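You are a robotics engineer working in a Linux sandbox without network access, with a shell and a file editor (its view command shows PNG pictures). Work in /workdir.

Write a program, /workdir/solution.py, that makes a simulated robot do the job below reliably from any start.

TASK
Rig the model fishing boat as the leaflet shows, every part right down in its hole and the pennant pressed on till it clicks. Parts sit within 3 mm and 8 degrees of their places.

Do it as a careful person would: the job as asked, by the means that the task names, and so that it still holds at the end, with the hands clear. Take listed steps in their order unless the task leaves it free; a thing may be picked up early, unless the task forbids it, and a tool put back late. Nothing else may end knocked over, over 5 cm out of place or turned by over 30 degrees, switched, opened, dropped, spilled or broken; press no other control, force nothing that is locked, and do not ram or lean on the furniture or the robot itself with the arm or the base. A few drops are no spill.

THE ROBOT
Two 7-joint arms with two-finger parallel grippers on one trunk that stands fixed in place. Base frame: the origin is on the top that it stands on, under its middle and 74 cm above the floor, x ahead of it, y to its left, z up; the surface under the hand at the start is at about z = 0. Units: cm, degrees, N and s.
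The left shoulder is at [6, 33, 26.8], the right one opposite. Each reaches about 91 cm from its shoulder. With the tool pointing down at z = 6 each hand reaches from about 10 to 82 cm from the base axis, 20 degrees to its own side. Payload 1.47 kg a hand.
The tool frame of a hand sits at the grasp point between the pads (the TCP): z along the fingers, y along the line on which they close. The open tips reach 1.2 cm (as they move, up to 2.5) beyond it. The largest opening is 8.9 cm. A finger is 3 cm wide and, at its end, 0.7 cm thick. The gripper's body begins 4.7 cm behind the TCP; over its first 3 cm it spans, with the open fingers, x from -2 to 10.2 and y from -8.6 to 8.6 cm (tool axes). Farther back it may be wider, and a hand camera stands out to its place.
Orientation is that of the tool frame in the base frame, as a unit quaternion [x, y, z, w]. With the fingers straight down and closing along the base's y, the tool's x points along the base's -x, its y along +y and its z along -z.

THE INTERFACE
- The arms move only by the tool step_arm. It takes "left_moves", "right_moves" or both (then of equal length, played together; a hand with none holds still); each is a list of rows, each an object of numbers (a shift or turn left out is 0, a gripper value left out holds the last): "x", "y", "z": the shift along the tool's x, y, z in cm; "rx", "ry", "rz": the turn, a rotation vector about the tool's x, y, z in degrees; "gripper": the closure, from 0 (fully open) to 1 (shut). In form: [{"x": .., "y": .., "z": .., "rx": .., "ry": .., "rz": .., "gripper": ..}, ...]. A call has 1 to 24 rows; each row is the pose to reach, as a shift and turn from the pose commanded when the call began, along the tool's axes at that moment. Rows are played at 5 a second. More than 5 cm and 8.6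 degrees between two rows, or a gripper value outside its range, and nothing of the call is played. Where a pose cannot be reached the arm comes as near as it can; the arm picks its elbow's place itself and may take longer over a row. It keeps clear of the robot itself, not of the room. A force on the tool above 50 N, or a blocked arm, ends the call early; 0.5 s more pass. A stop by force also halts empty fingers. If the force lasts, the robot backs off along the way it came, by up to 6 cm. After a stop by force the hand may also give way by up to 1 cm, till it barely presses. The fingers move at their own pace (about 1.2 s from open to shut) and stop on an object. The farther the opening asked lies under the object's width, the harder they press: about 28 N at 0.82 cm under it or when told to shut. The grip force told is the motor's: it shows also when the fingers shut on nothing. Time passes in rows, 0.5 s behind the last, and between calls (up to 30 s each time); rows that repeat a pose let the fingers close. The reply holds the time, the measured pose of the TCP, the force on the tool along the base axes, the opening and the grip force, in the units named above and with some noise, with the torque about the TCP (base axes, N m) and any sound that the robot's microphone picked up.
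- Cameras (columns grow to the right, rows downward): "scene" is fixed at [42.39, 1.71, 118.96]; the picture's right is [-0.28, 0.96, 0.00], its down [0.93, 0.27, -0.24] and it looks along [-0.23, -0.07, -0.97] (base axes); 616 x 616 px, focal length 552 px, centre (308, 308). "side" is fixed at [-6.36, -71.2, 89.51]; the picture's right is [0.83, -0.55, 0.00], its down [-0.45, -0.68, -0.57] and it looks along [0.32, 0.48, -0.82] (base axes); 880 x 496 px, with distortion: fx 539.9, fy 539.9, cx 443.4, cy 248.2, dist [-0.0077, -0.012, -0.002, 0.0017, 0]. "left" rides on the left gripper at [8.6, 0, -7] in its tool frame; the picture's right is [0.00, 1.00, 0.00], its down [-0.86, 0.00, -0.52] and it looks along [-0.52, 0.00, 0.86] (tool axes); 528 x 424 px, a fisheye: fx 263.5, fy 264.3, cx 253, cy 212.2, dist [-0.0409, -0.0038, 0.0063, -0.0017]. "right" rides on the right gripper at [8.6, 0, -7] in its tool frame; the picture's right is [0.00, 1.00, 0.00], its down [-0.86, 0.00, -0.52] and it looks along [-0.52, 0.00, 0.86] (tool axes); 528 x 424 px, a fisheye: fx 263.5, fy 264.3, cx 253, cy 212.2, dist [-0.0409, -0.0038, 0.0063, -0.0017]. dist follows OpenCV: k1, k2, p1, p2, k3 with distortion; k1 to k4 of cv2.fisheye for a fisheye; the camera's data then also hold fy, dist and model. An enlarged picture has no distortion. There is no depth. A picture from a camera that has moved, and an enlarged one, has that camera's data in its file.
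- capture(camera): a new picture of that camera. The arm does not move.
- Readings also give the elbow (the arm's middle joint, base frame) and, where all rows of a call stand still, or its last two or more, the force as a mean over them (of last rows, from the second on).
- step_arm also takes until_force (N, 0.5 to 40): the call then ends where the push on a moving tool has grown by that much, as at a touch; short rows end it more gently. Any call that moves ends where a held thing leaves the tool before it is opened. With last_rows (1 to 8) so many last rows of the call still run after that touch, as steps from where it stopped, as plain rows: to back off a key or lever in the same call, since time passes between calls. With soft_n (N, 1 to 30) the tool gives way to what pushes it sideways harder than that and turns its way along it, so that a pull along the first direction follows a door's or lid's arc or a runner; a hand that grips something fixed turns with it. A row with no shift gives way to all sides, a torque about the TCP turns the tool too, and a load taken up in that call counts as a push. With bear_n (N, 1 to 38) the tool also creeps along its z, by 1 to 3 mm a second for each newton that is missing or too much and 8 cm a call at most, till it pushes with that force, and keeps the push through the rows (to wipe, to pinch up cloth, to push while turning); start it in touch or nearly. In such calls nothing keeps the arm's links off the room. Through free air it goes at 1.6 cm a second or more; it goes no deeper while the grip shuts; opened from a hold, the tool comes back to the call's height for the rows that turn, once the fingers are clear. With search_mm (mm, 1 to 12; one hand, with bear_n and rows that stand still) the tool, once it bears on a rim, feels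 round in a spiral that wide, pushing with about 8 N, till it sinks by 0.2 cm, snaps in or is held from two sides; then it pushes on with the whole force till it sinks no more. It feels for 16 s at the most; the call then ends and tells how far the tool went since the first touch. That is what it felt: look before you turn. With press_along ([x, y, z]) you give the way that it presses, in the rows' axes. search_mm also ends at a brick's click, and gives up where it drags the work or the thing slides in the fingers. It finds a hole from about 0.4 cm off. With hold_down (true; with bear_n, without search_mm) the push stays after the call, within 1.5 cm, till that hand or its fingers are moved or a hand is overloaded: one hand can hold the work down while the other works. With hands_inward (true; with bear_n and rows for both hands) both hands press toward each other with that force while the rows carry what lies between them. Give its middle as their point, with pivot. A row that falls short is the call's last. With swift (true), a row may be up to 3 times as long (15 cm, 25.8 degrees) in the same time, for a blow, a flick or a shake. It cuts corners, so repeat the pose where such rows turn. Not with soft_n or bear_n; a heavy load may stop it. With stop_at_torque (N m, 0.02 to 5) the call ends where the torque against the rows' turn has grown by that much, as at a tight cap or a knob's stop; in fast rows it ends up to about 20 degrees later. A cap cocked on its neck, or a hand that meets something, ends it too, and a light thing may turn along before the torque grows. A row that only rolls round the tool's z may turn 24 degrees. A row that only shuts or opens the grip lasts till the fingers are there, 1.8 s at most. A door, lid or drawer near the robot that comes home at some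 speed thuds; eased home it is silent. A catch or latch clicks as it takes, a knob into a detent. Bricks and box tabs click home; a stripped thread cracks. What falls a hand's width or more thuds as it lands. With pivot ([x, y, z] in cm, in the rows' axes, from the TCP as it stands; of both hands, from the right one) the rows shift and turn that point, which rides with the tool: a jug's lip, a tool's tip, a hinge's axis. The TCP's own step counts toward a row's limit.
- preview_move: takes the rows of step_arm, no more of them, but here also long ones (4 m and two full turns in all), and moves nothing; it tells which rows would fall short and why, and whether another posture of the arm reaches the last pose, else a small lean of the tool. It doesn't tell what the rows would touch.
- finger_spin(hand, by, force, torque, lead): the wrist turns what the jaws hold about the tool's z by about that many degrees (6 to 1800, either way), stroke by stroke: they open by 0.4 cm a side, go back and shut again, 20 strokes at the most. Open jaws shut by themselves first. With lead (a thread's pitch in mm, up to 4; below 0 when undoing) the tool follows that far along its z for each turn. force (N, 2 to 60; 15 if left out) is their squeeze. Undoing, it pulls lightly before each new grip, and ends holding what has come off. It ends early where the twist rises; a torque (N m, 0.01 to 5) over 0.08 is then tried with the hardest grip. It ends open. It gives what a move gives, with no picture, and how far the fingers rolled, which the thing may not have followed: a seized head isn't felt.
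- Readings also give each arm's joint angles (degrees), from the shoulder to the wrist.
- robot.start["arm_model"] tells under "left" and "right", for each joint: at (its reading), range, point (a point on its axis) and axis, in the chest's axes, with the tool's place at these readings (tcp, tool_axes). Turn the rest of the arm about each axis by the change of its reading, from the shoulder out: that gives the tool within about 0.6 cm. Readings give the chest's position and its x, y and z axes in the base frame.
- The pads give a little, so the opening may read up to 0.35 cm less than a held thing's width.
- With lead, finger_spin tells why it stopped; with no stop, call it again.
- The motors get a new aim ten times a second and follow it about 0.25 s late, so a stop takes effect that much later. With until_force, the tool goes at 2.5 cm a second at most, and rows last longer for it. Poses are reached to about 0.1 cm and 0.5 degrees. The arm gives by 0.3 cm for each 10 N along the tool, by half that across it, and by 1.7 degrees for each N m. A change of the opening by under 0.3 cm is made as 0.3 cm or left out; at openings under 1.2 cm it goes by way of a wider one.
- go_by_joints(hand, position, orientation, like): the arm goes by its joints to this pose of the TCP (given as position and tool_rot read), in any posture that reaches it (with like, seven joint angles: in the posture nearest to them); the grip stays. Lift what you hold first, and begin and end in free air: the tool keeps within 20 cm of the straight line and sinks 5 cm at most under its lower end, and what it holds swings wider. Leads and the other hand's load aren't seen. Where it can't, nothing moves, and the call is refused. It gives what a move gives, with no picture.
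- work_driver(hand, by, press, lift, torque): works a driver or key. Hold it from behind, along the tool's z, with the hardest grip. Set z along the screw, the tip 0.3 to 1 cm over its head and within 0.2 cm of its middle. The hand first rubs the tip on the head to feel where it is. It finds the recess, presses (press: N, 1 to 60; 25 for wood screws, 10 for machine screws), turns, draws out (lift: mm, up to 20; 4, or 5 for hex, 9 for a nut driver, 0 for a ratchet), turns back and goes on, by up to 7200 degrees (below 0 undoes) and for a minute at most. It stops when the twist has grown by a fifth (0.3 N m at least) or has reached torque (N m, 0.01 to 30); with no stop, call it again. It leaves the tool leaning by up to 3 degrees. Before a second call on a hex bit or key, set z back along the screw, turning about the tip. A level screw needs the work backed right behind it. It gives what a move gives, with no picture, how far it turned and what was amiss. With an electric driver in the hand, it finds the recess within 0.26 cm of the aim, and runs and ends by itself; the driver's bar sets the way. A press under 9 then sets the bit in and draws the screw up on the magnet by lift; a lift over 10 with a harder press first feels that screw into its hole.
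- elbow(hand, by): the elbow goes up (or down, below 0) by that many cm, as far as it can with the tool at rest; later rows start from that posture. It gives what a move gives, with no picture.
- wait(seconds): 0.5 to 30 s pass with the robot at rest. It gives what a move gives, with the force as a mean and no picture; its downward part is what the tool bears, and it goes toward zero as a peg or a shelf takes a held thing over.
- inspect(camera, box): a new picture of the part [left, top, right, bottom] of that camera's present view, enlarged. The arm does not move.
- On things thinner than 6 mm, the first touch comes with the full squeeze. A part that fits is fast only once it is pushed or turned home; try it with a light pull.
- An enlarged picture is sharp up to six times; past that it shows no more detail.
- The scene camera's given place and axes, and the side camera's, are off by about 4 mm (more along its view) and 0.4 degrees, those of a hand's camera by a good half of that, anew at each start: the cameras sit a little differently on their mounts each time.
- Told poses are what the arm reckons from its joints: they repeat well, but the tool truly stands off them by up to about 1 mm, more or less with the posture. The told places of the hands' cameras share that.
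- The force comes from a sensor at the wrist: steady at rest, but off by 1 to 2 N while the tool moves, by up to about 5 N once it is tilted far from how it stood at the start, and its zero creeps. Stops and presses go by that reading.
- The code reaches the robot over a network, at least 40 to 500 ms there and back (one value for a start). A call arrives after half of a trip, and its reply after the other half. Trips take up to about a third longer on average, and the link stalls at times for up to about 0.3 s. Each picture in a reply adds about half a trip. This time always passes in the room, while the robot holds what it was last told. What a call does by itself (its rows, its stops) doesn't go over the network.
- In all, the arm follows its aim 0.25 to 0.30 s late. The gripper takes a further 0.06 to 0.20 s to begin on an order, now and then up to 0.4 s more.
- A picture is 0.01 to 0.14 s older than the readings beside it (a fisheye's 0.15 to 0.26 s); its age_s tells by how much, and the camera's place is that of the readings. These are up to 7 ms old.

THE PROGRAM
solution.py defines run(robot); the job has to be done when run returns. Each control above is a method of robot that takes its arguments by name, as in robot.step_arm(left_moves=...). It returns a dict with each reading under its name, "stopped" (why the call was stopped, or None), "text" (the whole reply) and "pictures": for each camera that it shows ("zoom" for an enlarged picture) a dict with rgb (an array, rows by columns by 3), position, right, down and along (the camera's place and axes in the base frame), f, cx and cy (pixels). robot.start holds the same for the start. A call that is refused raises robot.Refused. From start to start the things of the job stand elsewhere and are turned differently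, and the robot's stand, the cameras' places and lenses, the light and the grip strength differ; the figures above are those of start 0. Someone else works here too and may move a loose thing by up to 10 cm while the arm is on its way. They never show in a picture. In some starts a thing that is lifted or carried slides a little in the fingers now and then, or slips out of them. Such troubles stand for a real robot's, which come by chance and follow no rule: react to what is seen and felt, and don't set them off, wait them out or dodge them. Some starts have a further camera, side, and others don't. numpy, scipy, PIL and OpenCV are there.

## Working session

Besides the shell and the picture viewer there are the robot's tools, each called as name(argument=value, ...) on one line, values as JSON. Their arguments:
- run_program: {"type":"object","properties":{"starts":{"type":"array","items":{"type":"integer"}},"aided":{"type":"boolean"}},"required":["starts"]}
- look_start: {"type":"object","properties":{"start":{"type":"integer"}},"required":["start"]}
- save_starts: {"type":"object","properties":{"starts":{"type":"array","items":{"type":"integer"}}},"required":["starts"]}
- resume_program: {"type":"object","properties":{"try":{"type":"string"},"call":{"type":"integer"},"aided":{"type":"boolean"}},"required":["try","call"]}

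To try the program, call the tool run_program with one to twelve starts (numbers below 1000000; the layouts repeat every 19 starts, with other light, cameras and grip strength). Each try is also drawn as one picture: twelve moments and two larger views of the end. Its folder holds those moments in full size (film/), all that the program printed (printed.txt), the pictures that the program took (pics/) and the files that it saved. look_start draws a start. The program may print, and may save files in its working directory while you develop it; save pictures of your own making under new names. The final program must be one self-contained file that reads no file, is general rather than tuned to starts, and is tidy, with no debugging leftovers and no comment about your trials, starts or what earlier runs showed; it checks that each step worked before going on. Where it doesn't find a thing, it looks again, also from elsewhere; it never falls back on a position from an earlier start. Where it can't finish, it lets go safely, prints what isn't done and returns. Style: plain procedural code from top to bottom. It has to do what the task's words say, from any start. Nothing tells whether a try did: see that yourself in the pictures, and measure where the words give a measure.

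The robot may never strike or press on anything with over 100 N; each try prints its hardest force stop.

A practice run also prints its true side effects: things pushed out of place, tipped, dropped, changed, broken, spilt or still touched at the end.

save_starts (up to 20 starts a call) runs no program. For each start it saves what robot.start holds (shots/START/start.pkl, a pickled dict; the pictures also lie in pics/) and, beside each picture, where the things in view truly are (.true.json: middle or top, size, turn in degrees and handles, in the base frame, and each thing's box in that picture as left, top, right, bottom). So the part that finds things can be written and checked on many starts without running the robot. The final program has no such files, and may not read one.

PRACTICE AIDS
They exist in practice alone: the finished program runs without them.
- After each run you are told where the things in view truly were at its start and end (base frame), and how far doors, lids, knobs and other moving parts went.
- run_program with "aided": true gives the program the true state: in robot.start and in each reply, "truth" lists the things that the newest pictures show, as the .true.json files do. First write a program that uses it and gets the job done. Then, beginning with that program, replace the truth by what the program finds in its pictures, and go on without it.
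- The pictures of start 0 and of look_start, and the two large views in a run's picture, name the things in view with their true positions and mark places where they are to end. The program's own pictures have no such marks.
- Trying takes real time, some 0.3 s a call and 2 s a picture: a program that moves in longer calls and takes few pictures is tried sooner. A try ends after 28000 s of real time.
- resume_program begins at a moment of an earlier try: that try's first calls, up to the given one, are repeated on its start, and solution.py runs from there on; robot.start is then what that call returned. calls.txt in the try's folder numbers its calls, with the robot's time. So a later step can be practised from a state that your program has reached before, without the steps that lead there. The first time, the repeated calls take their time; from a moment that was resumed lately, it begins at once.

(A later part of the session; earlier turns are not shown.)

```bash
cd /workdir && cat src/d_motion.py src/h_job.py | head -c 29500
```

```text
# ---------------------------------------------------------------- moving

TALLEST = 27.0    # the arms stay above this height until they have seen what stands on the table


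class Trouble(Exception):
    """A step did not work."""


class OutOfReach(Trouble):
    """An arm cannot get to where it is wanted."""


def note_readings(reply):
    for hand in HANDS:
        axes = Rotation.from_quat(reply[hand + "_tool_rot"]).as_matrix()
        now[hand].update(tool=pose(reply[hand + "_position"], axes),
                         posture=np.array(reply[hand + "_joint angles"]),
                         width=float(np.clip(reply[hand + "_grip_width"], 0, WIDEST)),
                         force=np.array(reply[hand + "_wrist_force"]))
    now["heard"] += str(reply.get("heard", ""))
    hand = holder()
    if hand and ("left the tool" in (reply["stopped"] or "") or now[hand]["width"] < 0.4 * now[hand]["bite"] - 0.1):
        name = lose(hand)
        set_opening(hand, now[hand]["bite"] + RELEASE)
        raise Trouble(f"the {name} has slipped out")
    return reply


def holder():
    return next((hand for hand in HANDS if now[hand]["holds"]), None)


def held_pose(hand):
    return now[hand]["tool"] @ now[hand]["hold"]


def lose(hand):
    """Note that the hand no longer has its part, and where that was; gives its name."""
    arm = now[hand]
    name = arm["holds"]
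    now["lost"][name] = held_pose(hand)
    arm.update(holds=None, hold=None)
    return name


def begin(robot):
    places.clear()
    now.clear()
    now.update(robot=robot, chance=np.random.default_rng(0), floor=TALLEST, heard="",
               seated={}, lost={}, laid=set(), troubles=[])
    for hand in HANDS:
        shoulder = np.add(robot.start["chest position"], robot.start["arm_model"][hand]["point"][0])
        now[hand] = dict(shoulder=shoulder, camera=CAMERA, holds=None, hold=None, tried=[])
    note_readings(robot.start)


def step(hand, rows, **options):
    return note_readings(now["robot"].step_arm(**{hand + "_moves": rows}, **options))


def play(hand, poses, **options):
    """Move the tool through the poses, one in each row."""
    ways = inverse(now[hand]["tool"]) @ np.array(poses)
    rows = np.hstack([ways[:, :3, 3], turn_vector(ways[:, :3, :3])]).tolist()
    return step(hand, [dict(zip(("x", "y", "z", "rx", "ry", "rz"), row)) for row in rows], **options)


def move(hand, goal, stride=2.5, **options):
    """Move the tool straight to the goal, by at most a stride in each row."""
    way = inverse(now[hand]["tool"]) @ goal
    count = int(np.clip(np.ceil(max(np.linalg.norm(way[:3, 3]) / stride, turn_angle(way) / 6)), 1, 24))
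    change = np.r_[way[:3, 3], np.radians(turn_vector(way[:3, :3]))]
    return play(hand, [now[hand]["tool"] @ twist(change * (i + 1) / count) for i in range(count)], **options)


def set_opening(hand, width):
    return step(hand, [{"gripper": float(np.clip(1 - width / WIDEST, 0, 1))}] * 2)


def room_without(*names, **more):
    """What the arms must keep off: the table, all things but those named, and any more that are given."""
    crusts = [apply(T, SHAPES[kind(name)]["crust"]) for name, T in {**places, **more}.items() if name not in names]
    return dict(tree=cKDTree(np.vstack(crusts + [POST_BALLS[:1, :3]]), balanced_tree=False), floor=now["floor"])


def gripper_poses(hand, tool=None, wider=0.0):
    """The poses of the fingers and the palm, as they are or with the tool elsewhere and opened wider."""
    tool, width = now[hand]["tool"] if tool is None else tool, now[hand]["width"] + wider
    finger = pose((0, width / 2, tip_reach(width) - 0.1))
    return {f"palm {hand}": tool,
            **{f"finger {hand} {wider} {side}": tool @ pose(axes=turn(EZ, side)) @ finger for side in (0, 180)}}


def load_balls(name, hold):
    """Balls that cover a part at that pose in the hand."""
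    centres = thin(SHAPES[kind(name)]["crust"], 1.6)
    return np.column_stack([apply(hold, centres), np.full(len(centres), 0.8)])


def tool_balls(hand):
    arm = now[hand]
    balls = rough_hand(arm["width"])
    return np.vstack([balls, load_balls(arm["holds"], arm["hold"])]) if arm["holds"] else balls


def standing_arm(hand, posture=None):
    """The balls of an arm that stands still, where it is or in the posture given."""
    centres, radii = arm_balls(hand, now[hand]["posture"] if posture is None else posture, tool_balls(hand))
    return np.column_stack([centres[0], radii])


def check_arrival(hand, reply):
    if reply["stopped"]:
        raise Trouble(f"the {hand} arm was stopped: {reply['stopped']}")


def is_safe_hop(hand, postures, room):
    """Whether one call keeps the tool near its line, and the elbow clear even if it takes the laziest posture."""
    a, b, c = tools = [tool_at(hand, posture) for posture in postures]
    if np.linalg.norm(b[:3, 3] - (a[:3, 3] + c[:3, 3]) / 2) > 12 or b[2, 3] < min(a[2, 3], c[2, 3]) - 2.5:
        return False
    lazy = follow(hand, postures[0], tools)
    centres, radii = arm_balls(hand, [*postures, postures[0] if lazy is None else lazy[-1]], np.empty((0, 4)))
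    gap = room_gaps(room, centres[1:3, FOREARM.start:], radii[FOREARM.start:], 14).min()
    return gap == 14 or np.linalg.norm(centres[3] - centres[2], axis=1).max() < max(gap - 2, 1.5)


def swing(hand, first, last, room):
    """Turn the joints evenly from the first posture to the last, in hops that are safe and that the robot takes."""
    middle, goal = first + (last - first) * now["chance"].uniform(0.4, 0.6), tool_at(hand, last)
    if is_safe_hop(hand, [first, middle, last], room):
        try:
            check_arrival(hand, note_readings(now["robot"].go_by_joints(
                hand=hand, position=goal[:3, 3].tolist(), like=last.tolist(),
                orientation=Rotation.from_matrix(goal[:3, :3]).as_quat().tolist())))
            return
        except now["robot"].Refused:
            if abs(last - first).max() < 10:
                raise
    swing(hand, first, middle, room)
    swing(hand, middle, last, room)


def trace(hand, posture, room, other_arm):
    """Lead the tool some way toward where that posture has it, if the arm can follow it freely."""
    arm, poses = now[hand], [now[hand]["tool"]]
    for between in np.linspace(arm["posture"], posture, 200):
        if not is_near(tool_at(hand, between), poses[-1], 3, 5):
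            poses.append(tool_at(hand, between))
    poses = [*poses, tool_at(hand, posture)][:25]
    postures = follow(hand, arm["posture"], poses)
    if postures is not None:
        gaps = free_gaps(hand, postures, tool_balls(hand), room, other_arm)
        if gaps.min() > min(1, gaps[0] - 0.3):
            check_arrival(hand, play(hand, poses[1:], until_force=15))


def travel(hand, posture):
    """Take the arm to that posture by a free way; where the robot refuses one, in rows or by another."""
    arm, room, other_arm = now[hand], room_without(), standing_arm(OTHER[hand])
    for refusals in range(10):
        there = is_near(arm["tool"], tool_at(hand, posture), 0.7, 1)
        if there and abs(arm["posture"] - posture).max() < 1 + 8 * refusals:
            return
        way = find_way(hand, arm["posture"], posture, tool_balls(hand), room, other_arm, refusals % 3 < 2)
        if way is None:
            break
        try:
            for first, last in zip(way, way[1:]):
                swing(hand, first, last, room)
            return
        except now["robot"].Refused:
            trace(hand, last, room, other_arm)
    raise OutOfReach(f"the {hand} arm finds no way")


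def is_parked(hand):
    return abs(now[hand]["posture"] - PARKED).max() < 10


def park(hand):
    """Take the arm clear of the work; where the other one bars its way, that one first."""
    try:
        if not is_parked(hand):
            travel(hand, PARKED)
    except OutOfReach:
        if not is_parked(OTHER[hand]):
            travel(OTHER[hand], PARKED)
        travel(hand, PARKED)


def go(hand, posture):
    """Take the arm to the posture, after clearing the other away unless that holds out a part."""
    if holder() != OTHER[hand]:
        park(OTHER[hand])
    travel(hand, posture)


# ---------------------------------------------------------------- measuring


def is_long(name):
    return bool(SHAPES[kind(name)]["radius"] > 6)


def measure(name, guess, pictures, point, play, *wider_plays):
    """Match a standing thing anew, trusting the last picture most; its play is about the point, in base axes."""
    views = [view_of(picture, name) for picture in pictures]
    T, support = widening_fit(views, guess, pose(point), play, wider_plays)
    doubt = f"the {name} is not where it should be"
    if support < SURE - 0.05 * min(3, now["troubles"].count(doubt) + 2 * (name in now["seated"])):
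        now["lost"][name] = guess
        raise Trouble(doubt)
    note_place(name, refine(views[-1:], T, pose(point), (0.06, 0.06, 0.01, 0.001, 0.001, 0.002))[0])


def measure_seat(name, pictures):
    """Match anew the hull or, for the part that goes on top of it, the mast if that is in sight."""
    if SEATS[name][0] == "mainsail" and len(outline(view_of(pictures[-1], "mainsail"), places["mainsail"])[0]) > 40:
        T = seats_of("mainsail")[0] @ now["seated"]["mainsail"]
        measure("mainsail", T, pictures, apply(T, 12 * EZ), (0.15, 0.15, 0.1, 0.008, 0.008, 0.02))
    else:
        T = places["hull"]
        level = pose(T[:3, 3] * (1, 1, 0), turn(EZ, np.degrees(np.arctan2(T[1, 0], T[0, 0])))) @ rest_poses("hull")[0]
        measure("hull", level, pictures, seats_of(name)[0][:3, 3], (0.3, 0.3, 0.12, 0.001, 0.001, 0.02))


def portraits(hand):
    """A picture of the held part and, if it is long, one of its foot."""
    name, T = now[hand]["holds"], held_pose(hand)
    return [snap(hand, corners_of(name, T), 6)] + [snap(hand, T[:3, 3], 8) for _ in range(is_long(name))]


def bring_helper(hand, name, T):
    """Bring the other hand's camera to where it shows much of the part at T, and not as this hand's does."""
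    body, target = SHAPES[kind(name)], middle_of(name, T)
    ways = lathe([(0.92, 0.4), (0.75, 0.66)], sides=12)
    ways = ways[ways @ unit((now[hand]["tool"] @ CAMERA - T)[:3, 3]) < 0.65]
    eyes = target + (27 + body["radius"]) * ways
    dots, normals = apply(T, body["dots"][:300]), body["dot_normals"][:300] @ T[:3, :3].T
    things = {**places, **gripper_poses(hand)}
    shown = np.array([(normals @ way).clip(0) @ (first_hits(eye, things, dots)[0] > 0.99)
                      for eye, way in zip(eyes, ways)])
    for share in (0.7, 0.35):
        if is_parked(OTHER[hand]):
            with contextlib.suppress(OutOfReach):
                look_from(eyes[shown >= share * shown.max()], target, [OTHER[hand]], False)


def side_pictures(hand, name, T):
    """The part at T as the other hand sees it, if that stands by, squared with where it shows the boat."""
    if is_parked(OTHER[hand]):
        return []
    mark, point = "mainsail" if name == "pennant" else "hull", seats_of(name)[0][:3, 3]
    picture = snap(OTHER[hand], np.vstack([corners_of(name, T), point + box(12, 12, (-3, 0))]))
    seen, support = fit([view_of(picture, mark)], places[mark], pose(point), (0.25, 0.25, 0.25, 0.003, 0.003, 0.003))
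    picture["camera"] = places[mark] @ inverse(seen) @ picture["camera"]
    return [picture] if support > SURE else []


def measure_hold(hand, hold):
    """See how the part lies in the fingers; it must not have slid from the hold that the plan counts on."""
    arm = now[hand]
    name = arm["holds"]
    views = [view_of(picture, name) for picture in portraits(hand) + side_pictures(hand, name, held_pose(hand))]
    pads = arm["tool"] @ pose((0, 0, tip_reach(arm["width"]) - 1))
    slides = np.outer((0.7, 1, 1, 2, 3, 1), (0.4, 0.04, 0.4, 0.015, 0.15, 0.06))
    T, support = widening_fit(views, arm["tool"] @ hold, pads, (0.2, 0.06, 0.2, 0.01, 0.02, 0.03), slides)
    arm["sure"] = support > SURE
    arm["hold"] = inverse(arm["tool"]) @ T
    if not arm["sure"] or not is_near(inverse(arm["hold"]), inverse(hold), 0.4, 4):
        raise Trouble(f"the {name} has slid in the fingers")


def check_seated(hand, name):
    """Draw back from a part that should now sit in its place, and see how it does."""
    seat = nearest_seat(name, places[name])
    around = np.vstack([corners_of(name, seat), seat[:3, 3] + box(10, 10, 0)])
    pictures = [snap(hand, around)]
    back_off(hand)
    pictures.append(snap(hand, around))
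    measure_seat(name, pictures)
    seat = nearest_seat(name, seat)
    pictures += side_pictures(hand, name, seat)
    measure(name, seat, pictures, seat[:3, 3], (0.05, 0.05, 0.05, 0.03, 0.03, 0.06), (0.2, 0.2, 0.8, 0.06, 0.06, 0.1))


# ---------------------------------------------------------------- taking and fitting parts

# Where a part is tried in turn, toward the camera and across that way, from where its seat is seen.
NUDGES = 0.14 * np.array([(0, 0), (0, 0), (1, 0), (-1, 0), (0, 1), (0, -1), (2, 0), (-2, 0),
                          (1, 1), (-1, -1), (1, -1), (-1, 1), (3, 0), (-3, 0)])


def glide(hand, goal, force=6):
    """Move straight to the goal through what should be free air."""
    stopped = move(hand, goal, 0.5, until_force=force)["stopped"]
    if not is_near(now[hand]["tool"], goal, 0.3, 2):
        raise Trouble(f"the {hand} hand has met something" if stopped else f"the {hand} hand has fallen short")


def back_off(hand):
    """Draw the hand out into free air: upward with a load, else along its fingers."""
    arm, other, balls = now[hand], OTHER[hand], tool_balls(hand)
    room = room_without(**{now[other]["holds"]: held_pose(other), **gripper_poses(other)} if holder() == other else {})
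    direction, wanted = (EZ, 4) if arm["holds"] else (-arm["tool"][:3, 2], 2.5)
    if hand_gaps(room, arm["tool"][None], balls, 3)[0] < 2:
        goal = leg(arm["tool"], direction, lambda poses: hand_gaps(room, poses, balls, wanted), wanted)[-1]
        check_arrival(hand, move(hand, goal, 0.5, until_force=20))


def take(name, plan):
    """Look at the part on the way in, grip it, and lift it clear or have the other hand let go of it."""
    hand, expected, grip = plan["hand"], places[name], inverse(plan["pick"]["hold"])
    arm = now[hand]
    rise, lean = (0.08, 0.004) if abs(expected[2, :3]).max() > 0.9999 else (0.2, 0.06)
    if in_slot(name) and SLOTS[name][0] == "sail_rack":
        rise, lean = 0.08, 0.03
    set_opening(hand, plan["width"] + plan["slack"])
    go(hand, plan["pick"]["back"])
    pictures = []
    for _ in range(2):
        pictures.append(snap(hand, corners_of(name), 6))
        if any(now["troubles"]) and visible_dots(view_of(pictures[0], name), expected)[2].sum() < 0.3:
            break    # something hides the part from here, so the looks from other sides must do
        measure(name, expected, pictures, expected[:3, 3], (0.4, 0.4, rise, lean, lean, 0.1))
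        if not is_near(places[name], expected, 1, 10):
            now["lost"][name] = places[name]
            raise Trouble(f"the {name} has moved")
        if not is_near(arm["tool"], places[name] @ grip, 0.15, 1.5):
            glide(hand, places[name] @ grip)
    set_opening(hand, 0)
    if abs(arm["width"] - plan["width"]) > 0.4:
        set_opening(hand, max(arm["width"], plan["width"]) + RELEASE)
        now["lost"][name] = places[name]
        raise Trouble(f"the fingers have not got the {name}")
    giver, now["heard"] = holder(), ""
    arm.update(holds=name, hold=inverse(arm["tool"]) @ places.pop(name), bite=arm["width"],
               sure=True, to_seat=bool(plan["put"]))
    if giver:
        now[giver].update(holds=None, hold=None)
        set_opening(giver, now[giver]["width"] + RELEASE)
    elif plan["pick"]["shift"].any():
        move(hand, shifted(arm["tool"], plan["pick"]["shift"]), 0.3, until_force=5)
    back_off(giver or hand)


def shove(name):
    """Push a part that no grip reaches gently into the open, with the tips of the shut fingers."""
    now["lost"][name] = places[name]
    hand, put = plan_shove(name)
    behind = put["part"] @ inverse(put["hold"])
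    set_opening(hand, 0)
    go(hand, put["back"])
    glide(hand, behind)
    move(hand, shifted(behind, put["shift"]), 0.5, until_force=3)
    now["lost"][name] = places[name] = now[hand]["tool"] @ put["hold"]
    move(hand, shifted(now[hand]["tool"], -0.5 * unit(put["shift"])))


def let_go(hand):
    arm = now[hand]
    places[arm["holds"]] = held_pose(hand)
    arm.update(holds=None, hold=None)
    set_opening(hand, arm["width"] + RELEASE)


def set_down(hand, put):
    """Lower the held part onto the table until it touches, and leave it there."""
    arm = now[hand]
    name = arm["holds"]
    go(hand, put["up"])
    if arm["sure"]:
        measure_hold(hand, put["hold"])
        glide(hand, shifted(put["part"], EZ) @ inverse(arm["hold"]))
    move(hand, shifted(put["part"], -1.4 * EZ) @ inverse(arm["hold"]), 0.1, until_force=3)
    let_go(hand)
    now["lost"][name] = places[name]
    now["laid"].add(name)
    back_off(hand)


def hover(hand, goal):
    """Bring the held part exactly to the goal; the arm ignores tiny steps, so each correction bobs."""
    glide(hand, goal @ inverse(now[hand]["hold"]))
    for bob in (0.15, 0):
        miss = goal[:3, 3] - held_pose(hand)[:3, 3]
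        if np.hypot(*miss[:2]) > 0.06:
            glide(hand, shifted(now[hand]["tool"], miss + bob * EZ))


def push(hand, seat, force):
    """Push the held part along the seat's axis till it meets that force; gives its height over the seat."""
    depth = (inverse(seat) @ held_pose(hand))[2, 3] + 0.3 + 0.04 * force
    move(hand, shifted(now[hand]["tool"], -depth * seat[:3, 2]), 0.1, until_force=force)
    return (inverse(seat) @ held_pose(hand))[2, 3]


def has_clicked(name):
    """Whether this is the pennant and has been heard to click on; from then on a pull would take the mast along."""
    return name == "pennant" and ("snap" in now["heard"] or "click" in now["heard"])


def insert(hand, put):
    """Line the held part up with its seat by sight, push it right down and let it go."""
    arm = now[hand]
    name = arm["holds"]
    stroke = STROKES[kind(name)]

    def seat(height=0.0):
        return nearest_seat(name, put["part"]) @ pose(height * EZ)

    deep_enough = max(stroke / 2, put["part"][2, 3] - seat()[2, 3] + 0.35)
    go(hand, put["up"])
    measure_hold(hand, put["hold"])
    far = snap(hand, seat()[:3, 3], 18)
    measure_seat(name, [far])
    if not is_near(seat(), put["part"], 1.2, 6):
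        raise Trouble("the boat has moved")
    above = seat(held_pose(hand)[2, 3] - seat()[2, 3]) @ inverse(arm["hold"])
    if not is_near(arm["tool"], above, 0.25, 1.5):
        glide(hand, above)
    for tries, (toward, across) in enumerate(NUDGES):
        glide(hand, seat(stroke + 1.5) @ inverse(arm["hold"]))
        if tries == (0 if is_long(name) or name == "pennant" else 1):
            bring_helper(hand, name, held_pose(hand))
        near = snap(hand, seat()[:3, 3], 14)
        measure_seat(name, [snap(hand, seat()[:3, 3], 28) if tries else far, near])
        measure_hold(hand, put["hold"])
        way = unit((near["camera"] - seat())[:3, 3] * (1, 1, 0))
        hover(hand, shifted(seat(stroke + 0.25), toward * way + across * np.cross(EZ, way)))
        height = push(hand, seat(), 8)
        if 0.2 < height < stroke - 0.35:
            height = push(hand, seat(), 11)
        if has_clicked(name):
            break
        beside_mast = name == "pennant" and height < -0.13
        if height < deep_enough and not beside_mast:
            measure_hold(hand, put["hold"])
            break
    else:
        arm["to_seat"] = False
        raise Trouble(f"the {name} does not find its seat")
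    let_go(hand)
    check_seated(hand, name)


def press_home(name):
    """Press on the part with the tips of the shut fingers, harder and harder, until it clicks."""
    hand, put = plan_press(name)
    set_opening(hand, 0)
    go(hand, put["back"])
    point = put["part"][:3, 3]
    measure(name, put["part"], [snap(hand, corners_of(name), 6)], point, (0.3, 0.3, 0.03, 0.004, 0.004, 0.03))
    touch = places[name] @ inverse(put["hold"])
    glide(hand, shifted(touch, 0.8 * EZ))
    move(hand, shifted(touch, -0.6 * EZ), 0.1, until_force=3)
    for _ in range(30):
        if has_clicked(name) or now[hand]["force"][2] > 41 or now[hand]["tool"][2, 3] < touch[2, 3] - 0.9:
            break
        move(hand, shifted(now[hand]["tool"], -0.18 * EZ), 0.1)
    move(hand, shifted(now[hand]["tool"], 3 * EZ), 0.3)
    check_seated(hand, name)


def carry(name, plan):
    take(name, plan)
    if plan["put"]:
        insert(plan["hand"], plan["put"])


def move_on(hand):
    """Take a held part to its seat, or far enough in to drop home; failing that, to where it can be gripped anew."""
    arm = now[hand]
    name = arm["holds"]
    seats = seats_of(name) if arm["sure"] and arm["to_seat"] else []
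    upright = [rest for rest in rest_poses(name) if rest[2, 2] > 0.9]
    if put := best_station(hand, seats) or best_station(hand, [shifted(T, 0.4 * EZ) for T in seats]):
        insert(hand, put)
    elif put := best_station(hand, resting_places(name, upright)):
        set_down(hand, put)
    elif plan := arm["sure"] and (plan_pass(hand, seats_of(name)) or name in now["laid"] and plan_pass(hand, [])):
        go(hand, plan["offer"])
        measure_hold(hand, arm["hold"])
        places[name] = held_pose(hand)
        carry(name, plan)
    else:
        set_down(hand, plan_rest(hand))


def install(name):
    """Bring one part to its seat, going on from wherever a trouble leaves it."""
    troubles = now["troubles"] = []
    while now["lost"] or not is_home(name) or name == "pennant" and not has_clicked(name):
        if len(troubles) > 30 or any(troubles[-1:]) and troubles[-5:] == troubles[-1:] * 5:
            raise Trouble(f"the {name} would not go in")
        troubles.append(attempt(next_step, name))
        for hand in HANDS:
            now[hand]["tried"].append(now[hand]["tool"])
    for hand in HANDS:
        now[hand]["tried"].clear()
    now["seated"][name] = pose(axes=(inverse(seats_of(name)[0]) @ places[name])[:3, :3])    # how it leans there


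def clear_hands():
    """Draw both hands out into free air, an empty one first."""
    for hand in HANDS:
        places.pop(now[hand]["holds"], None)
        now["lost"].pop(now[hand]["holds"], None)
    for hand in sorted(HANDS, key=lambda hand: hand == holder()):
        back_off(hand)


def next_step(name):
    clear_hands()
    for thing in list(now["lost"]):
        locate(thing)
        del now["lost"][thing]
    if holder():
        move_on(holder())
    elif is_home(name):
        if name == "pennant" and not has_clicked(name):
            press_home(name)
    elif has_clicked(name):
        now["lost"][name] = places[name]
        raise Trouble(f"the {name} seems to sit askew")
    elif plan := plan_way(name, 0) or plan_way(name, -0.2):
        carry(name, plan)
    else:
        shove(name)


def attempt(action, *arguments):
    """Do the action; tells what went wrong, if anything did."""
    try:
        action(*arguments)
    except Exception as trouble:
        print(f"Trouble: {trouble}.")
        return str(trouble) or repr(trouble)
    return None


def withdraw(hand):
    """Put down what the hand still holds, on a free spot or else right below, and take it clear of the work."""
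    attempt(clear_hands)
    if now[hand]["holds"]:
        now[hand]["sure"] = False
        attempt(lambda: set_down(hand, plan_rest(hand)))
    if now[hand]["holds"]:
        move(hand, shifted(now[hand]["tool"], -now[hand]["tool"][2, 3] * EZ), until_force=3)
        let_go(hand)
        back_off(hand)
    park(hand)


def rig():
    for hand in HANDS:
        tool = now[hand]["tool"]
        move(hand, shifted(tool, max(0, 40 - tool[2, 3]) * EZ), 4)
    take_stock()
    for name in SEATS:
        if name in FITTINGS:
            now["lost"][name] = places[name]
        install(name)


def run(robot):
    begin(robot)
    attempt(rig)
    for hand in HANDS * 3:
        attempt(withdraw, hand)
    missing = [name for name in SEATS if name not in now["seated"]]
    print(f"Not done: {', '.join(missing)}." if missing else "The boat is rigged.")
```

run_program(starts=[234,235,236,237,238,239,240,241,242,243,244,245])

```text
start 234: the program ran to its end; ended at 877 s after 498 calls; force stops 0; side effects: none; picture: runs/053_start234/film.png
truly, at the start (base frame, cm): model boat hull middle [22.7, 54.0, 4.0], turned -159.0 degrees; red mainsail middle [28.7, 78.5, 11.1], turned -86.0 degrees; white jib middle [23.2, 78.8, 8.8], turned -86.0 degrees; yellow mizzen sail middle [17.9, 75.4, 8.2], turned -86.0 degrees; fishing pole middle [11.8, 84.2, 9.8], turned -86.0 degrees; fishing pole middle [17.3, 84.6, 9.8], turned -86.0 degrees; deckhouse middle [26.9, 31.3, 1.9], turned -27.0 degrees; hatch cover middle [16.8, 28.3, 1.2], turned 96.0 degrees; windlass middle [46.3, 5.4, 1.6], turned 34.0 degrees; little cask middle [49.6, 11.8, 1.8], turned 22.0 degrees; rudder middle [12.5, 73.7, 5.1], turned -86.0 degrees; tiller middle [16.9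, 19.2, 3.1], turned -95.0 degrees; blue pennant middle [16.3, 12.2, 3.4], turned -95.0 degrees; sail rack middle [20.2, 78.8, 1.2], turned -86.0 degrees; brown gift bottle middle [39.0, 0.5, 8.3], turned -76.0 degrees; yellow gift bottle middle [39.0, -8.3, 8.3], turned -76.0 degrees
truly, at the end (base frame, cm): model boat hull middle [22.6, 54.0, 4.0], turned -159.0 degrees; red mainsail middle [25.1, 55.0, 16.7], turned -159.0 degrees; white jib middle [10.2, 49.2, 14.4], turned -159.0 degrees; yellow mizzen sail middle [36.3, 59.3, 13.8], turned -159.0 degrees; fishing pole middle [18.0, 56.3, 15.4], turned -100.0 degrees; fishing pole middle [20.7, 49.2, 15.4], turned 82.0 degrees; deckhouse middle [29.2, 56.5, 8.7], turned -159.0 degrees; hatch cover middle [24.2, 54.6, 8.2], turned 21.0 degrees; windlass middle [15.3, 51.2, 8.4], turned 21.0 degrees; little cask middle [24.9, 59.1, 8.6], turned -107.0 degrees; rudder middle [38.7, 60.2, 6.0], turned -159.0 degrees; tiller middle [37.0, 59.6, 9.9], turned -159.0 degrees; blue pennant middle [21.3, 53.7, 27.4], turned -156.0 degrees; sail rack middle [20.1, 78.8, 1.2], turned -86.0 degrees
Trouble: the deckhouse has slid in the fingers.
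Trouble: the pennant has slid in the fingers.
The boat is rigged.

start 235: the program ran to its end; ended at 1190 s after 646 calls; force stops 0; side effects: none; picture: runs/053_start235/film.png
truly, at the start (base frame, cm): model boat hull middle [23.9, 11.1, 4.0], turned -147.0 degrees; red mainsail middle [33.6, 40.8, 11.1], turned -122.0 degrees; white jib middle [29.3, 44.3, 8.8], turned -122.0 degrees; yellow mizzen sail middle [23.0, 44.7, 8.2], turned -122.0 degrees; fishing pole middle [23.3, 55.4, 9.8], turned -122.0 degrees; fishing pole middle [28.0, 52.5, 9.8], turned -122.0 degrees; deckhouse middle [32.7, -11.3, 1.9], turned -26.0 degrees; hatch cover middle [47.9, -20.7, 1.2], turned 84.0 degrees; windlass middle [25.1, -12.8, 1.6], turned 49.0 degrees; little cask middle [18.2, -14.9, 1.8], turned -29.0 degrees; rudder middle [17.7, 46.5, 5.1], turned -122.0 degrees; tiller middle [23.2, -23.5, 3.1], turned -82.0 degrees; blue pennant middle [24.2, -30.5, 3.4], turned -82.0 degrees; fittings rack middle [30.6, -26.0, 1.7], turned -82.0 degrees; brown gift bottle middle [39.0, -39.5, 8.3], turned -76.0 degrees; brown gift bottle middle [30.5, -39.5, 8.3], turned -88.0 degrees
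truly, at the end (base frame, cm): model boat hull middle [23.8, 11.2, 4.0], turned -147.0 degrees; red mainsail middle [26.0, 12.7, 16.7], turned -147.0 degrees; white jib middle [12.7, 3.9, 14.4], turned -147.0 degrees; yellow mizzen sail middle [36.1, 19.2, 13.8], turned -147.0 degrees; fishing pole middle [18.8, 12.5, 15.4], turned -57.0 degrees; fishing pole middle [22.9, 6.1, 15.4], turned 3.0 degrees; deckhouse middle [29.7, 15.1, 8.7], turned -147.0 degrees; hatch cover middle [25.2, 12.1, 8.2], turned 33.0 degrees; windlass middle [17.2, 6.9, 8.4], turned 33.0 degrees; little cask middle [24.9, 16.6, 8.6], turned -35.0 degrees; rudder middle [38.2, 20.6, 6.0], turned -147.0 degrees; tiller middle [36.8, 19.6, 9.9], turned -144.0 degrees; blue pennant middle [22.6, 10.5, 27.4], turned -147.0 degrees; bottle carrier middle [26.0, -67.0, 11.2], turned -90.0 degrees; short divider middle [35.4, -92.5, 3.6], turned -90.0 degrees
Trouble: the cask is not where it should be.
Trouble: the cask has slid in the fingers.
Trouble: the cask has slid in the fingers.
Trouble: the cask has slid in the fingers.
The boat is rigged.

start 236: the program ran to its end; ended at 822 s after 444 calls; force stops 0; side effects: none; picture: runs/053_start236/film.png
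truly, at the start (base frame, cm): model boat hull middle [18.3, 13.9, 4.0], turned 2.0 degrees; red mainsail middle [41.7, 50.2, 11.1], turned -77.0 degrees; white jib middle [36.2, 49.6, 8.8], turned -77.0 degrees; yellow mizzen sail middle [31.6, 45.3, 8.2], turned -77.0 degrees; fishing pole middle [24.1, 53.0, 9.8], turned -77.0 degrees; fishing pole middle [29.4, 54.3, 9.8], turned -77.0 degrees; deckhouse middle [18.0, -14.8, 1.9], turned -54.0 degrees; hatch cover middle [50.8, -5.1, 1.2], turned -126.0 degrees; windlass middle [43.0, 8.3, 1.6], turned -14.0 degrees; little cask middle [46.9, 10.9, 1.8], turned -4.0 degrees; rudder middle [26.5, 42.8, 5.1], turned -77.0 degrees; tiller middle [28.4, -12.9, 3.1], turned -86.0 degrees; blue pennant middle [28.8, -19.8, 3.4], turned -86.0 degrees; leaflet middle [61.2, 21.9, 13.3], turned -92.0 degrees; fittings rack middle [35.6, -15.9, 1.7], turned -86.0 degrees; brown gift bottle middle [39.0, -29.5, 8.3], turned -76.0 degrees
truly, at the end (base frame, cm): model boat hull middle [18.2, 13.9, 4.0], turned 1.0 degrees; red mainsail middle [15.6, 13.7, 16.7], turned 1.0 degrees; white jib middle [31.5, 14.2, 14.4], turned 1.0 degrees; yellow mizzen sail middle [3.6, 13.4, 13.8], turned 1.0 degrees; fishing pole middle [21.8, 10.1, 15.4], turned 62.0 degrees; fishing pole middle [21.6, 17.7, 15.4], turned -119.0 degrees; deckhouse middle [11.1, 13.6, 8.7], turned -179.0 degrees; hatch cover middle [16.5, 13.8, 8.2], turned 1.0 degrees; windlass middle [26.1, 14.0, 8.4], turned 2.0 degrees; little cask middle [14.4, 9.9, 8.6], turned -125.0 degrees; rudder middle [1.0, 13.4, 6.0], turned 1.0 degrees; tiller middle [2.7, 13.4, 9.9], turned 1.0 degrees; blue pennant middle [19.6, 13.8, 27.4], turned 1.0 degrees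; short divider middle [35.4, -82.5, 3.6], turned -90.0 degrees; short divider middle [40.0, -82.5, 3.6], turned -90.0 degrees; bottle carrier middle [26.0, -57.0, 11.2], turned -90.0 degrees
Trouble: the jib has slid in the fingers.
The boat is rigged.

start 237: the program ran to its end; ended at 794 s after 435 calls; force stops 0; side effects: none; picture: runs/053_start237/film.png
truly, at the start (base frame, cm): model boat hull middle [26.6, 10.7, 4.0], turned 111.0 degrees; red mainsail middle [44.9, 40.7, 11.1], turned -91.0 degrees; white jib middle [39.4, 41.4, 8.8], turned -91.0 degrees; yellow mizzen sail middle [33.8, 38.4, 8.2], turned -91.0 degrees; fishing pole middle [28.4, 47.7, 9.8], turned -91.0 degrees; fishing pole middle [33.9, 47.7, 9.8], turned -91.0 degrees; deckhouse middle [17.2, -13.4, 1.9], turned 53.0 degrees; hatch cover middle [46.5, -14.8, 1.2], turned 64.0 degrees; windlass middle [38.4, -32.3, 1.6], turned 109.0 degrees; little cask middle [14.7, -23.1, 1.8], turned 88.0 degrees; rudder middle [28.3, 37.2, 5.1], turned -91.0 degrees; tiller middle [25.5, -20.1, 3.1], turned -90.0 degrees; blue pennant middle [25.5, -27.0, 3.4], turned -90.0 degrees; leaflet middle [58.4, 15.2, 13.3], turned -91.0 degrees; fittings rack middle [32.5, -23.5, 1.7], turned -90.0 degrees; brown gift bottle middle [39.0, -39.5, 8.3], turned -76.0 degrees
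truly, at the end (base frame, cm): model boat hull middle [26.5, 10.7, 4.0], turned 111.0 degrees; red mainsail middle [27.4, 8.2, 16.7], turned 111.0 degrees; white jib middle [21.8, 23.1, 14.4], turned 111.0 degrees; yellow mizzen sail middle [31.8, -2.9, 13.8], turned 111.0 degrees; fishing pole middle [28.9, 15.4, 15.4], turned 19.0 degrees; fishing pole middle [21.7, 12.6, 15.4], turned 141.0 degrees; deckhouse middle [29.1, 4.1, 8.7], turned 111.0 degrees; hatch cover middle [27.1, 9.1, 8.2], turned -69.0 degrees; windlass middle [23.7, 18.1, 8.4], turned 111.0 degrees; little cask middle [31.5, 8.5, 8.6], turned -161.0 degrees; rudder middle [32.7, -5.4, 6.0], turned 111.0 degrees; tiller middle [32.1, -3.7, 9.9], turned 111.0 degrees; blue pennant middle [25.9, 11.9, 27.4], turned 109.0 degrees; bottle carrier middle [26.0, -67.0, 11.2], turned -90.0 degrees; short divider middle [35.4, -92.5, 3.6], turned -90.0 degrees
The boat is rigged.

start 238: the program ran to its end; ended at 920 s after 420 calls; force stops 0; side effects: none; picture: runs/053_start238/film.png
truly, at the start (base frame, cm): model boat hull middle [18.5, 19.2, 4.0], turned 173.0 degrees; red mainsail middle [35.1, 65.4, 11.1], turned -64.0 degrees; white jib middle [29.9, 63.6, 8.8], turned -64.0 degrees; yellow mizzen sail middle [26.3, 58.5, 8.2], turned -64.0 degrees; fishing pole middle [17.3, 64.4, 9.8], turned -64.0 degrees; fishing pole middle [22.2, 66.8, 9.8], turned -64.0 degrees; deckhouse middle [44.7, 8.7, 1.9], turned -117.0 degrees; hatch cover middle [16.9, 4.2, 1.2], turned -134.0 degrees; windlass middle [25.0, 33.2, 1.6], turned 168.0 degrees; little cask middle [41.1, 18.6, 1.8], turned 53.0 degrees; rudder middle [21.9, 54.9, 5.1], turned -64.0 degrees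; tiller middle [33.3, -1.2, 3.1], turned -93.0 degrees; blue pennant middle [32.9, -8.2, 3.4], turned -93.0 degrees; fittings rack middle [40.1, -5.0, 1.7], turned -93.0 degrees; brown gift bottle middle [39.0, -19.5, 8.3], turned -76.0 degrees; brown gift bottle middle [30.5, -19.5, 8.3], turned -88.0 degrees
truly, at the end (base frame, cm): model boat hull middle [18.5, 19.2, 4.0], turned 174.0 degrees; red mainsail middle [21.1, 19.0, 16.7], turned 174.0 degrees; white jib middle [5.2, 20.7, 14.4], turned 173.0 degrees; yellow mizzen sail middle [33.0, 17.6, 13.8], turned 174.0 degrees; fishing pole middle [15.4, 23.4, 15.4], turned 144.0 degrees; fishing pole middle [14.6, 15.8, 15.4], turned 55.0 degrees; deckhouse middle [25.5, 18.4, 8.7], turned 174.0 degrees; hatch cover middle [20.1, 19.0, 8.2], turned -6.0 degrees; windlass middle [10.6, 20.1, 8.4], turned 173.0 degrees; little cask middle [22.8, 22.7, 8.6], turned -45.0 degrees; rudder middle [35.6, 17.3, 6.0], turned 174.0 degrees; tiller middle [33.9, 17.5, 9.9], turned 173.0 degrees; blue pennant middle [17.1, 19.5, 27.4], turned 174.0 degrees; short divider middle [35.4, -72.5, 3.6], turned -90.0 degrees; short divider middle [40.0, -72.5, 3.6], turned -90.0 degrees
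The boat is rigged.

start 239: the program ran to its end; ended at 920 s after 415 calls; force stops 0; side effects: none; picture: runs/053_start239/film.png
truly, at the start (base frame, cm): model boat hull middle [35.4, 3.7, 4.0], turned -61.0 degrees; red mainsail middle [37.0, 46.1, 11.1], turned -74.0 degrees; white jib middle [31.5, 45.1, 8.8], turned -74.0 degrees; yellow mizzen sail middle [27.1, 40.7, 8.2], turned -74.0 degrees; fishing pole middle [19.2, 48.1, 9.8], turned -74.0 degrees; fishing pole middle [24.5, 49.6, 9.8], turned -74.0 degrees; deckhouse middle [23.7, -32.5, 1.9], turned 11.0 degrees; hatch cover middle [16.5, -5.4, 1.2], turned 56.0 degrees; windlass middle [18.1, -25.7, 1.6], turned 2.0 degrees; little cask middle [51.0, -23.0, 1.8], turned -108.0 degrees; rudder middle [22.2, 37.9, 5.1], turned -74.0 degrees; tiller middle [27.1, -19.8, 3.1], turned -93.0 degrees; blue pennant middle [26.8, -26.7, 3.4], turned -93.0 degrees; fittings rack middle [34.0, -23.5, 1.7], turned -93.0 degrees; brown gift bottle middle [30.5, -39.5, 8.3], turned -88.0 degrees; brown gift bottle middle [39.0, -39.5, 8.3], turned -76.0 degrees
truly, at the end (base frame, cm): model boat hull middle [35.4, 3.6, 4.0], turned -61.0 degrees; red mainsail middle [34.1, 5.9, 16.7], turned -61.0 degrees; white jib middle [41.9, -8.0, 14.4], turned -61.0 degrees; yellow mizzen sail middle [28.2, 16.4, 13.8], turned -61.0 degrees; fishing pole middle [33.7, -1.3, 15.4], turned -26.0 degrees; fishing pole middle [40.4, 2.4, 15.4], turned -175.0 degrees; deckhouse middle [31.9, 9.8, 8.7], turned 119.0 degrees; hatch cover middle [34.6, 5.1, 8.2], turned 119.0 degrees; windlass middle [39.2, -3.3, 8.4], turned 119.0 degrees; little cask middle [30.1, 5.1, 8.6], turned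 100.0 degrees; rudder middle [27.0, 18.7, 6.0], turned -61.0 degrees; tiller middle [27.8, 17.2, 9.9], turned -61.0 degrees; blue pennant middle [36.0, 2.4, 27.4], turned -61.0 degrees; bottle carrier middle [26.0, -67.0, 11.2], turned -90.0 degrees
The boat is rigged.

start 240: the program ran to its end; ended at 959 s after 446 calls; force stops 0; side effects: none; picture: runs/053_start240/film.png
truly, at the start (base frame, cm): model boat hull middle [28.4, 10.3, 4.0], turned -87.0 degrees; red mainsail middle [48.3, 50.7, 11.1], turned -60.0 degrees; white jib middle [43.2, 48.5, 8.8], turned -60.0 degrees; yellow mizzen sail middle [40.0, 43.1, 8.2], turned -60.0 degrees; fishing pole middle [30.6, 48.4, 9.8], turned -60.0 degrees; fishing pole middle [35.4, 51.1, 9.8], turned -60.0 degrees; deckhouse middle [16.2, -23.1, 1.9], turned 88.0 degrees; hatch cover middle [40.5, 4.0, 1.2], turned -47.0 degrees; windlass middle [43.0, -1.8, 1.6], turned 36.0 degrees; little cask middle [17.2, -8.3, 1.8], turned 17.0 degrees; rudder middle [35.9, 39.2, 5.1], turned -60.0 degrees; tiller middle [27.0, -15.4, 3.1], turned -99.0 degrees; blue pennant middle [25.8, -22.3, 3.4], turned -99.0 degrees; fittings rack middle [33.3, -19.9, 1.7], turned -99.0 degrees; leaflet middle [58.0, 2.3, 13.3], turned -87.0 degrees; brown gift bottle middle [39.0, -39.5, 8.3], turned -76.0 degrees
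truly, at the end (base frame, cm): model boat hull middle [28.3, 10.2, 4.0], turned -87.0 degrees; red mainsail middle [28.2, 12.9, 16.7], turned -87.0 degrees; white jib middle [29.1, -3.1, 14.4], turned -87.0 degrees; yellow mizzen sail middle [27.4, 24.8, 13.8], turned -87.0 degrees; fishing pole middle [24.7, 6.5, 15.4], turned 35.0 degrees; fishing pole middle [32.4, 6.9, 15.4], turned -175.0 degrees; deckhouse middle [27.9, 17.3, 8.7], turned -86.0 degrees; hatch cover middle [28.3, 11.9, 8.2], turned -87.0 degrees; windlass middle [28.8, 2.3, 8.4], turned -87.0 degrees; little cask middle [24.2, 13.9, 8.6], turned 174.0 degrees; rudder middle [27.3, 27.5, 6.0], turned -87.0 degrees; tiller middle [27.4, 25.7, 9.9], turned -87.0 degrees; blue pennant middle [28.6, 8.9, 27.4], turned -88.0 degrees; bottle carrier middle [26.0, -67.0, 11.2], turned -90.0 degrees; short divider middle [35.4, -92.5, 3.6], turned -90.0 degrees
Trouble: the mainsail has slid in the fingers.
The boat is rigged.

start 241: the program ran to its end; ended at 892 s after 444 calls; force stops 0; side effects: none; picture: runs/053_start241/film.png
truly, at the start (base frame, cm): model boat hull middle [22.8, 21.1, 4.0], turned -179.0 degrees; red mainsail middle [31.3, 61.9, 11.1], turned -52.0 degrees; white jib middle [26.6, 59.0, 8.8], turned -52.0 degrees; yellow mizzen sail middle [24.2, 53.2, 8.2], turned -52.0 degrees; fishing pole middle [14.1, 57.1, 9.8], turned -52.0 degrees; fishing pole middle [18.4, 60.5, 9.8], turned -52.0 degrees; deckhouse middle [46.0, 16.3, 1.9], turned -91.0 degrees; hatch cover middle [18.0, -10.6, 1.2], turned -170.0 degrees; windlass middle [39.9, 10.3, 1.6], turned -143.0 degrees; little cask middle [28.9, 6.7, 1.8], turned 22.0 degrees;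 rudder middle [20.6, 48.8, 5.1], turned -52.0 degrees; tiller middle [28.4, -2.0, 3.1], turned -92.0 degrees; blue pennant middle [28.2, -9.0, 3.4], turned -92.0 degrees; fittings rack middle [35.3, -5.8, 1.7], turned -92.0 degrees; brown gift bottle middle [39.0, -19.5, 8.3], turned -76.0 degrees; brown gift bottle middle [30.5, -19.5, 8.3], turned -88.0 degrees
truly, at the end (base frame, cm): model boat hull middle [22.8, 21.1, 4.0], turned -178.0 degrees; red mainsail middle [25.5, 21.2, 16.7], turned -178.0 degrees; white jib middle [9.5, 20.7, 14.4], turned -179.0 degrees; yellow mizzen sail middle [37.5, 21.5, 13.8], turned -178.0 degrees; fishing pole middle [19.2, 24.8, 15.4], turned 2.0 degrees; fishing pole middle [19.4, 17.2, 15.4], turned -118.0 degrees; deckhouse middle [29.9, 21.3, 8.7], turned 2.0 degrees; hatch cover middle [24.5, 21.1, 8.2], turned 2.0 degrees; windlass middle [14.9, 20.8, 8.4], turned 2.0 degrees; little cask middle [26.6, 25.1, 8.6], turned 88.0 degrees; rudder middle [40.1, 21.6, 6.0], turned -178.0 degrees; tiller middle [38.3, 21.6, 9.9], turned -179.0 degrees; blue pennant middle [21.5, 21.2, 27.4], turned -178.0 degrees; short divider middle [35.4, -72.5, 3.6], turned -90.0 degrees; short divider middle [40.0, -72.5, 3.6], turned -90.0 degrees
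The boat is rigged.

start 242: the program ran to its end; ended at 1344 s after 584 calls; force stops 0; side effects: none; picture: runs/053_start242/film.png
truly, at the start (base frame, cm): model boat hull middle [34.6, 12.4, 4.0], turned 97.0 degrees; red mainsail middle [33.6, 51.1, 11.1], turned -63.0 degrees; white jib middle [28.4, 49.1, 8.8], turned -63.0 degrees; yellow mizzen sail middle [24.9, 43.9, 8.2], turned -63.0 degrees; fishing pole middle [15.8, 49.6, 9.8], turned -63.0 degrees; fishing pole middle [20.6, 52.1, 9.8], turned -63.0 degrees; deckhouse middle [48.7, -17.8, 1.9], turned -76.0 degrees; hatch cover middle [34.6, -12.2, 1.2], turned 73.0 degrees; windlass middle [45.8, -5.5, 1.6], turned 45.0 degrees; little cask middle [16.6, -31.6, 0.9], turned 90.0 degrees; rudder middle [20.6, 40.2, 5.1], turned -63.0 degrees; tiller middle [23.4, -21.7, 3.1], turned -89.0 degrees; blue pennant middle [23.5, -28.6, 3.4], turned -89.0 degrees; brown gift bottle middle [39.0, -39.5, 8.3], turned -76.0 degrees; leaflet middle [60.7, 8.8, 13.3], turned -94.0 degrees; brown gift bottle middle [30.5, -39.5, 8.3], turned -88.0 degrees
truly, at the end (base frame, cm): model boat hull middle [34.6, 12.4, 4.0], turned 96.0 degrees; red mainsail middle [35.0, 9.8, 16.7], turned 96.0 degrees; white jib middle [33.2, 25.6, 14.4], turned 97.0 degrees; yellow mizzen sail middle [36.3, -2.2, 13.8], turned 96.0 degrees; fishing pole middle [38.0, 16.3, 15.4], turned -142.0 degrees; fishing pole middle [30.4, 15.4, 15.4], turned -24.0 degrees; deckhouse middle [35.4, 5.3, 8.7], turned 96.0 degrees; hatch cover middle [34.8, 10.7, 8.2], turned 97.0 degrees; windlass middle [33.7, 20.2, 8.4], turned 97.0 degrees; little cask middle [39.0, 9.0, 8.6], turned 120.0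 degrees; rudder middle [36.6, -4.8, 6.0], turned 96.0 degrees; tiller middle [36.4, -3.0, 9.9], turned 96.0 degrees; blue pennant middle [34.6, 13.7, 27.4], turned 97.0 degrees; bottle carrier middle [26.0, -67.0, 11.2], turned -90.0 degrees; short divider middle [35.4, -92.5, 3.6], turned -90.0 degrees
Trouble: the tiller is not where it should be.
Trouble: the cask has slipped out.
Trouble: the mizzen has slipped out.
Trouble: the pennant has slid in the fingers.
The boat is rigged.

start 243: the program ran to its end; ended at 944 s after 470 calls; force stops 0; side effects: none; picture: runs/053_start243/film.png
truly, at the start (base frame, cm): model boat hull middle [22.9, 19.8, 4.0], turned -97.0 degrees; red mainsail middle [46.7, 60.4, 11.1], turned -71.0 degrees; white jib middle [41.2, 59.2, 8.8], turned -71.0 degrees; yellow mizzen sail middle [37.0, 54.5, 8.2], turned -71.0 degrees; fishing pole middle [28.8, 61.5, 9.8], turned -71.0 degrees; fishing pole middle [34.0, 63.3, 9.8], turned -71.0 degrees; deckhouse middle [44.3, -0.2, 1.9], turned 177.0 degrees; hatch cover middle [31.0, -1.5, 1.2], turned -174.0 degrees; windlass middle [39.8, 14.8, 1.6], turned 180.0 degrees; little cask middle [41.9, -4.6, 1.8], turned 179.0 degrees; rudder middle [32.2, 51.5, 5.1], turned -71.0 degrees; tiller middle [14.5, -9.7, 3.1], turned -101.0 degrees; blue pennant middle [13.1, -16.5, 3.4], turned -101.0 degrees; leaflet middle [59.9, 20.7, 13.3], turned -89.0 degrees; fittings rack middle [20.7, -14.4, 1.7], turned -101.0 degrees; brown gift bottle middle [30.5, -29.5, 8.3], turned -88.0 degrees
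truly, at the end (base frame, cm): model boat hull middle [22.9, 19.8, 4.0], turned -97.0 degrees; red mainsail middle [23.2, 22.4, 16.7], turned -97.0 degrees; white jib middle [21.3, 6.6, 14.4], turned -97.0 degrees; yellow mizzen sail middle [24.6, 34.3, 13.8], turned -97.0 degrees; fishing pole middle [18.7, 16.7, 15.4], turned 25.0 degrees; fishing pole middle [26.3, 15.8, 15.4], turned 171.0 degrees; deckhouse middle [23.8, 26.8, 8.7], turned -97.0 degrees; hatch cover middle [23.1, 21.4, 8.2], turned -97.0 degrees; windlass middle [21.9, 11.9, 8.4], turned -97.0 degrees; little cask middle [19.5, 24.1, 8.6], turned 18.0 degrees; rudder middle [25.0, 36.9, 6.0], turned -97.0 degrees; tiller middle [24.8, 35.1, 9.9], turned -97.0 degrees; blue pennant middle [22.8, 18.4, 27.4], turned -96.0 degrees; short divider middle [35.4, -82.5, 3.6], turned -90.0 degrees; short divider middle [40.0, -82.5, 3.6], turned -90.0 degrees; bottle carrier middle [26.0, -57.0, 11.2], turned -90.0 degrees
Trouble: the jib has slid in the fingers.
The boat is rigged.

start 244: the program ran to its end; ended at 1026 s after 481 calls; force stops 0; side effects: none; picture: runs/053_start244/film.png
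truly, at the start (base frame, cm): model boat hull middle [30.7, 5.6, 4.0], turned 85.0 degrees; red mainsail middle [42.2, 38.1, 11.1], turned -120.0 degrees; white jib middle [37.7, 41.4, 8.8], turned -120.0 degrees; yellow mizzen sail middle [31.4, 41.6, 8.2], turned -120.0 degrees; fishing pole middle [31.4, 52.4, 9.8], turned -120.0 degrees; fishing pole middle [36.1, 49.6, 9.8], turned -120.0 degrees; deckhouse middle [15.4, -22.1, 1.9], turned 11.0 degrees; hatch cover middle [46.7, -33.9, 1.2], turned 101.0 degrees; windlass middle [41.1, 11.0, 1.6], turned 103.0 degrees; little cask middle [45.2, -14.4, 1.8], turned -138.0 degrees; rudder middle [26.1, 43.2, 5.1], turned -120.0 degrees; tiller middle [24.1, -20.9, 3.1], turned -86.0 degrees; blue pennant middle [24.6, -27.8, 3.4], turned -86.0 degrees; fittings rack middle [31.3, -23.9, 1.7], turned -86.0 degrees; brown gift bottle middle [30.5, -39.5, 8.3], turned -88.0 degrees; brown gift bottle middle [39.0, -39.5, 8.3], turned -76.0 degrees
truly, at the end (base frame, cm): model boat hull middle [30.7, 5.6, 4.0], turned 85.0 degrees; red mainsail middle [30.5, 3.0, 16.7], turned 85.0 degrees; white jib middle [31.9, 18.9, 14.4], turned 85.0 degrees; yellow mizzen sail middle [29.4, -9.0, 13.8], turned 85.0 degrees; fishing pole middle [34.8, 8.7, 15.4], turned -66.0 degrees; fishing pole middle [27.2, 9.4, 15.4], turned 115.0 degrees; deckhouse middle [30.1, -1.4, 8.7], turned 85.0 degrees; hatch cover middle [30.5, 3.9, 8.2], turned 85.0 degrees; windlass middle [31.4, 13.5, 8.4], turned -95.0 degrees; little cask middle [34.2, 1.4, 8.6], turned -27.0 degrees; rudder middle [29.1, -11.5, 6.0], turned 85.0 degrees; tiller middle [29.3, -9.8, 9.9], turned 85.0 degrees; blue pennant middle [30.8, 7.0, 27.4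], turned 85.0 degrees; bottle carrier middle [26.0, -67.0, 11.2], turned -90.0 degrees; short divider middle [35.4, -92.5, 3.6], turned -90.0 degrees
Trouble: the tiller has slid in the fingers.
Trouble: the hatch has slid in the fingers.
The boat is rigged.

start 245: the program ran to its end; ended at 1250 s after 589 calls; force stops 0; side effects: none; picture: runs/053_start245/film.png
truly, at the start (base frame, cm): model boat hull middle [18.2, 13.6, 4.0], turned 172.0 degrees; red mainsail middle [44.5, 41.8, 11.1], turned -107.0 degrees; white jib middle [39.4, 44.1, 8.8], turned -107.0 degrees; yellow mizzen sail middle [33.2, 42.8, 8.2], turned -107.0 degrees; fishing pole middle [30.7, 53.2, 9.8], turned -107.0 degrees; fishing pole middle [35.9, 51.6, 9.8], turned -107.0 degrees; deckhouse middle [19.1, -21.9, 1.9], turned 81.0 degrees; hatch cover middle [16.6, -1.2, 1.2], turned 70.0 degrees; windlass middle [14.8, -13.4, 1.6], turned 34.0 degrees; little cask middle [35.3, -22.4, 1.8], turned 150.0 degrees; rudder middle [27.6, 43.2, 5.1], turned -107.0 degrees; tiller middle [30.5, -3.9, 3.1], turned -88.0 degrees; blue pennant middle [30.7, -10.8, 3.4], turned -88.0 degrees; brown gift bottle middle [39.0, -29.5, 8.3], turned -76.0 degrees; brown gift bottle middle [30.5, -29.5, 8.3], turned -88.0 degrees; fittings rack middle [37.6, -7.0, 1.7], turned -88.0 degrees
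truly, at the end (base frame, cm): model boat hull middle [18.2, 13.6, 4.0], turned 172.0 degrees; red mainsail middle [20.8, 13.3, 16.7], turned 172.0 degrees; white jib middle [5.0, 15.4, 14.4], turned 172.0 degrees; yellow mizzen sail middle [32.7, 11.6, 13.8], turned 172.0 degrees; fishing pole middle [15.3, 17.8, 15.4], turned 176.0 degrees; fishing pole middle [14.2, 10.3, 15.4], turned -8.0 degrees; deckhouse middle [25.2, 12.6, 8.7], turned 172.0 degrees; hatch cover middle [19.9, 13.3, 8.2], turned -8.0 degrees; windlass middle [10.4, 14.7, 8.4], turned 172.0 degrees; little cask middle [22.6, 16.9, 8.6], turned 137.0 degrees; rudder middle [35.3, 11.2, 6.0], turned 172.0 degrees; tiller middle [33.5, 11.5, 9.9], turned 172.0 degrees; blue pennant middle [16.9, 13.8, 27.4], turned 171.0 degrees; short divider middle [35.4, -82.5, 3.6], turned -90.0 degrees; short divider middle [40.0, -82.5, 3.6], turned -90.0 degrees; bottle carrier middle [26.0, -57.0, 11.2], turned -90.0 degrees
Trouble: the hull is not where it should be.
Trouble: the pole 2 has slid in the fingers.
The boat is rigged.
```

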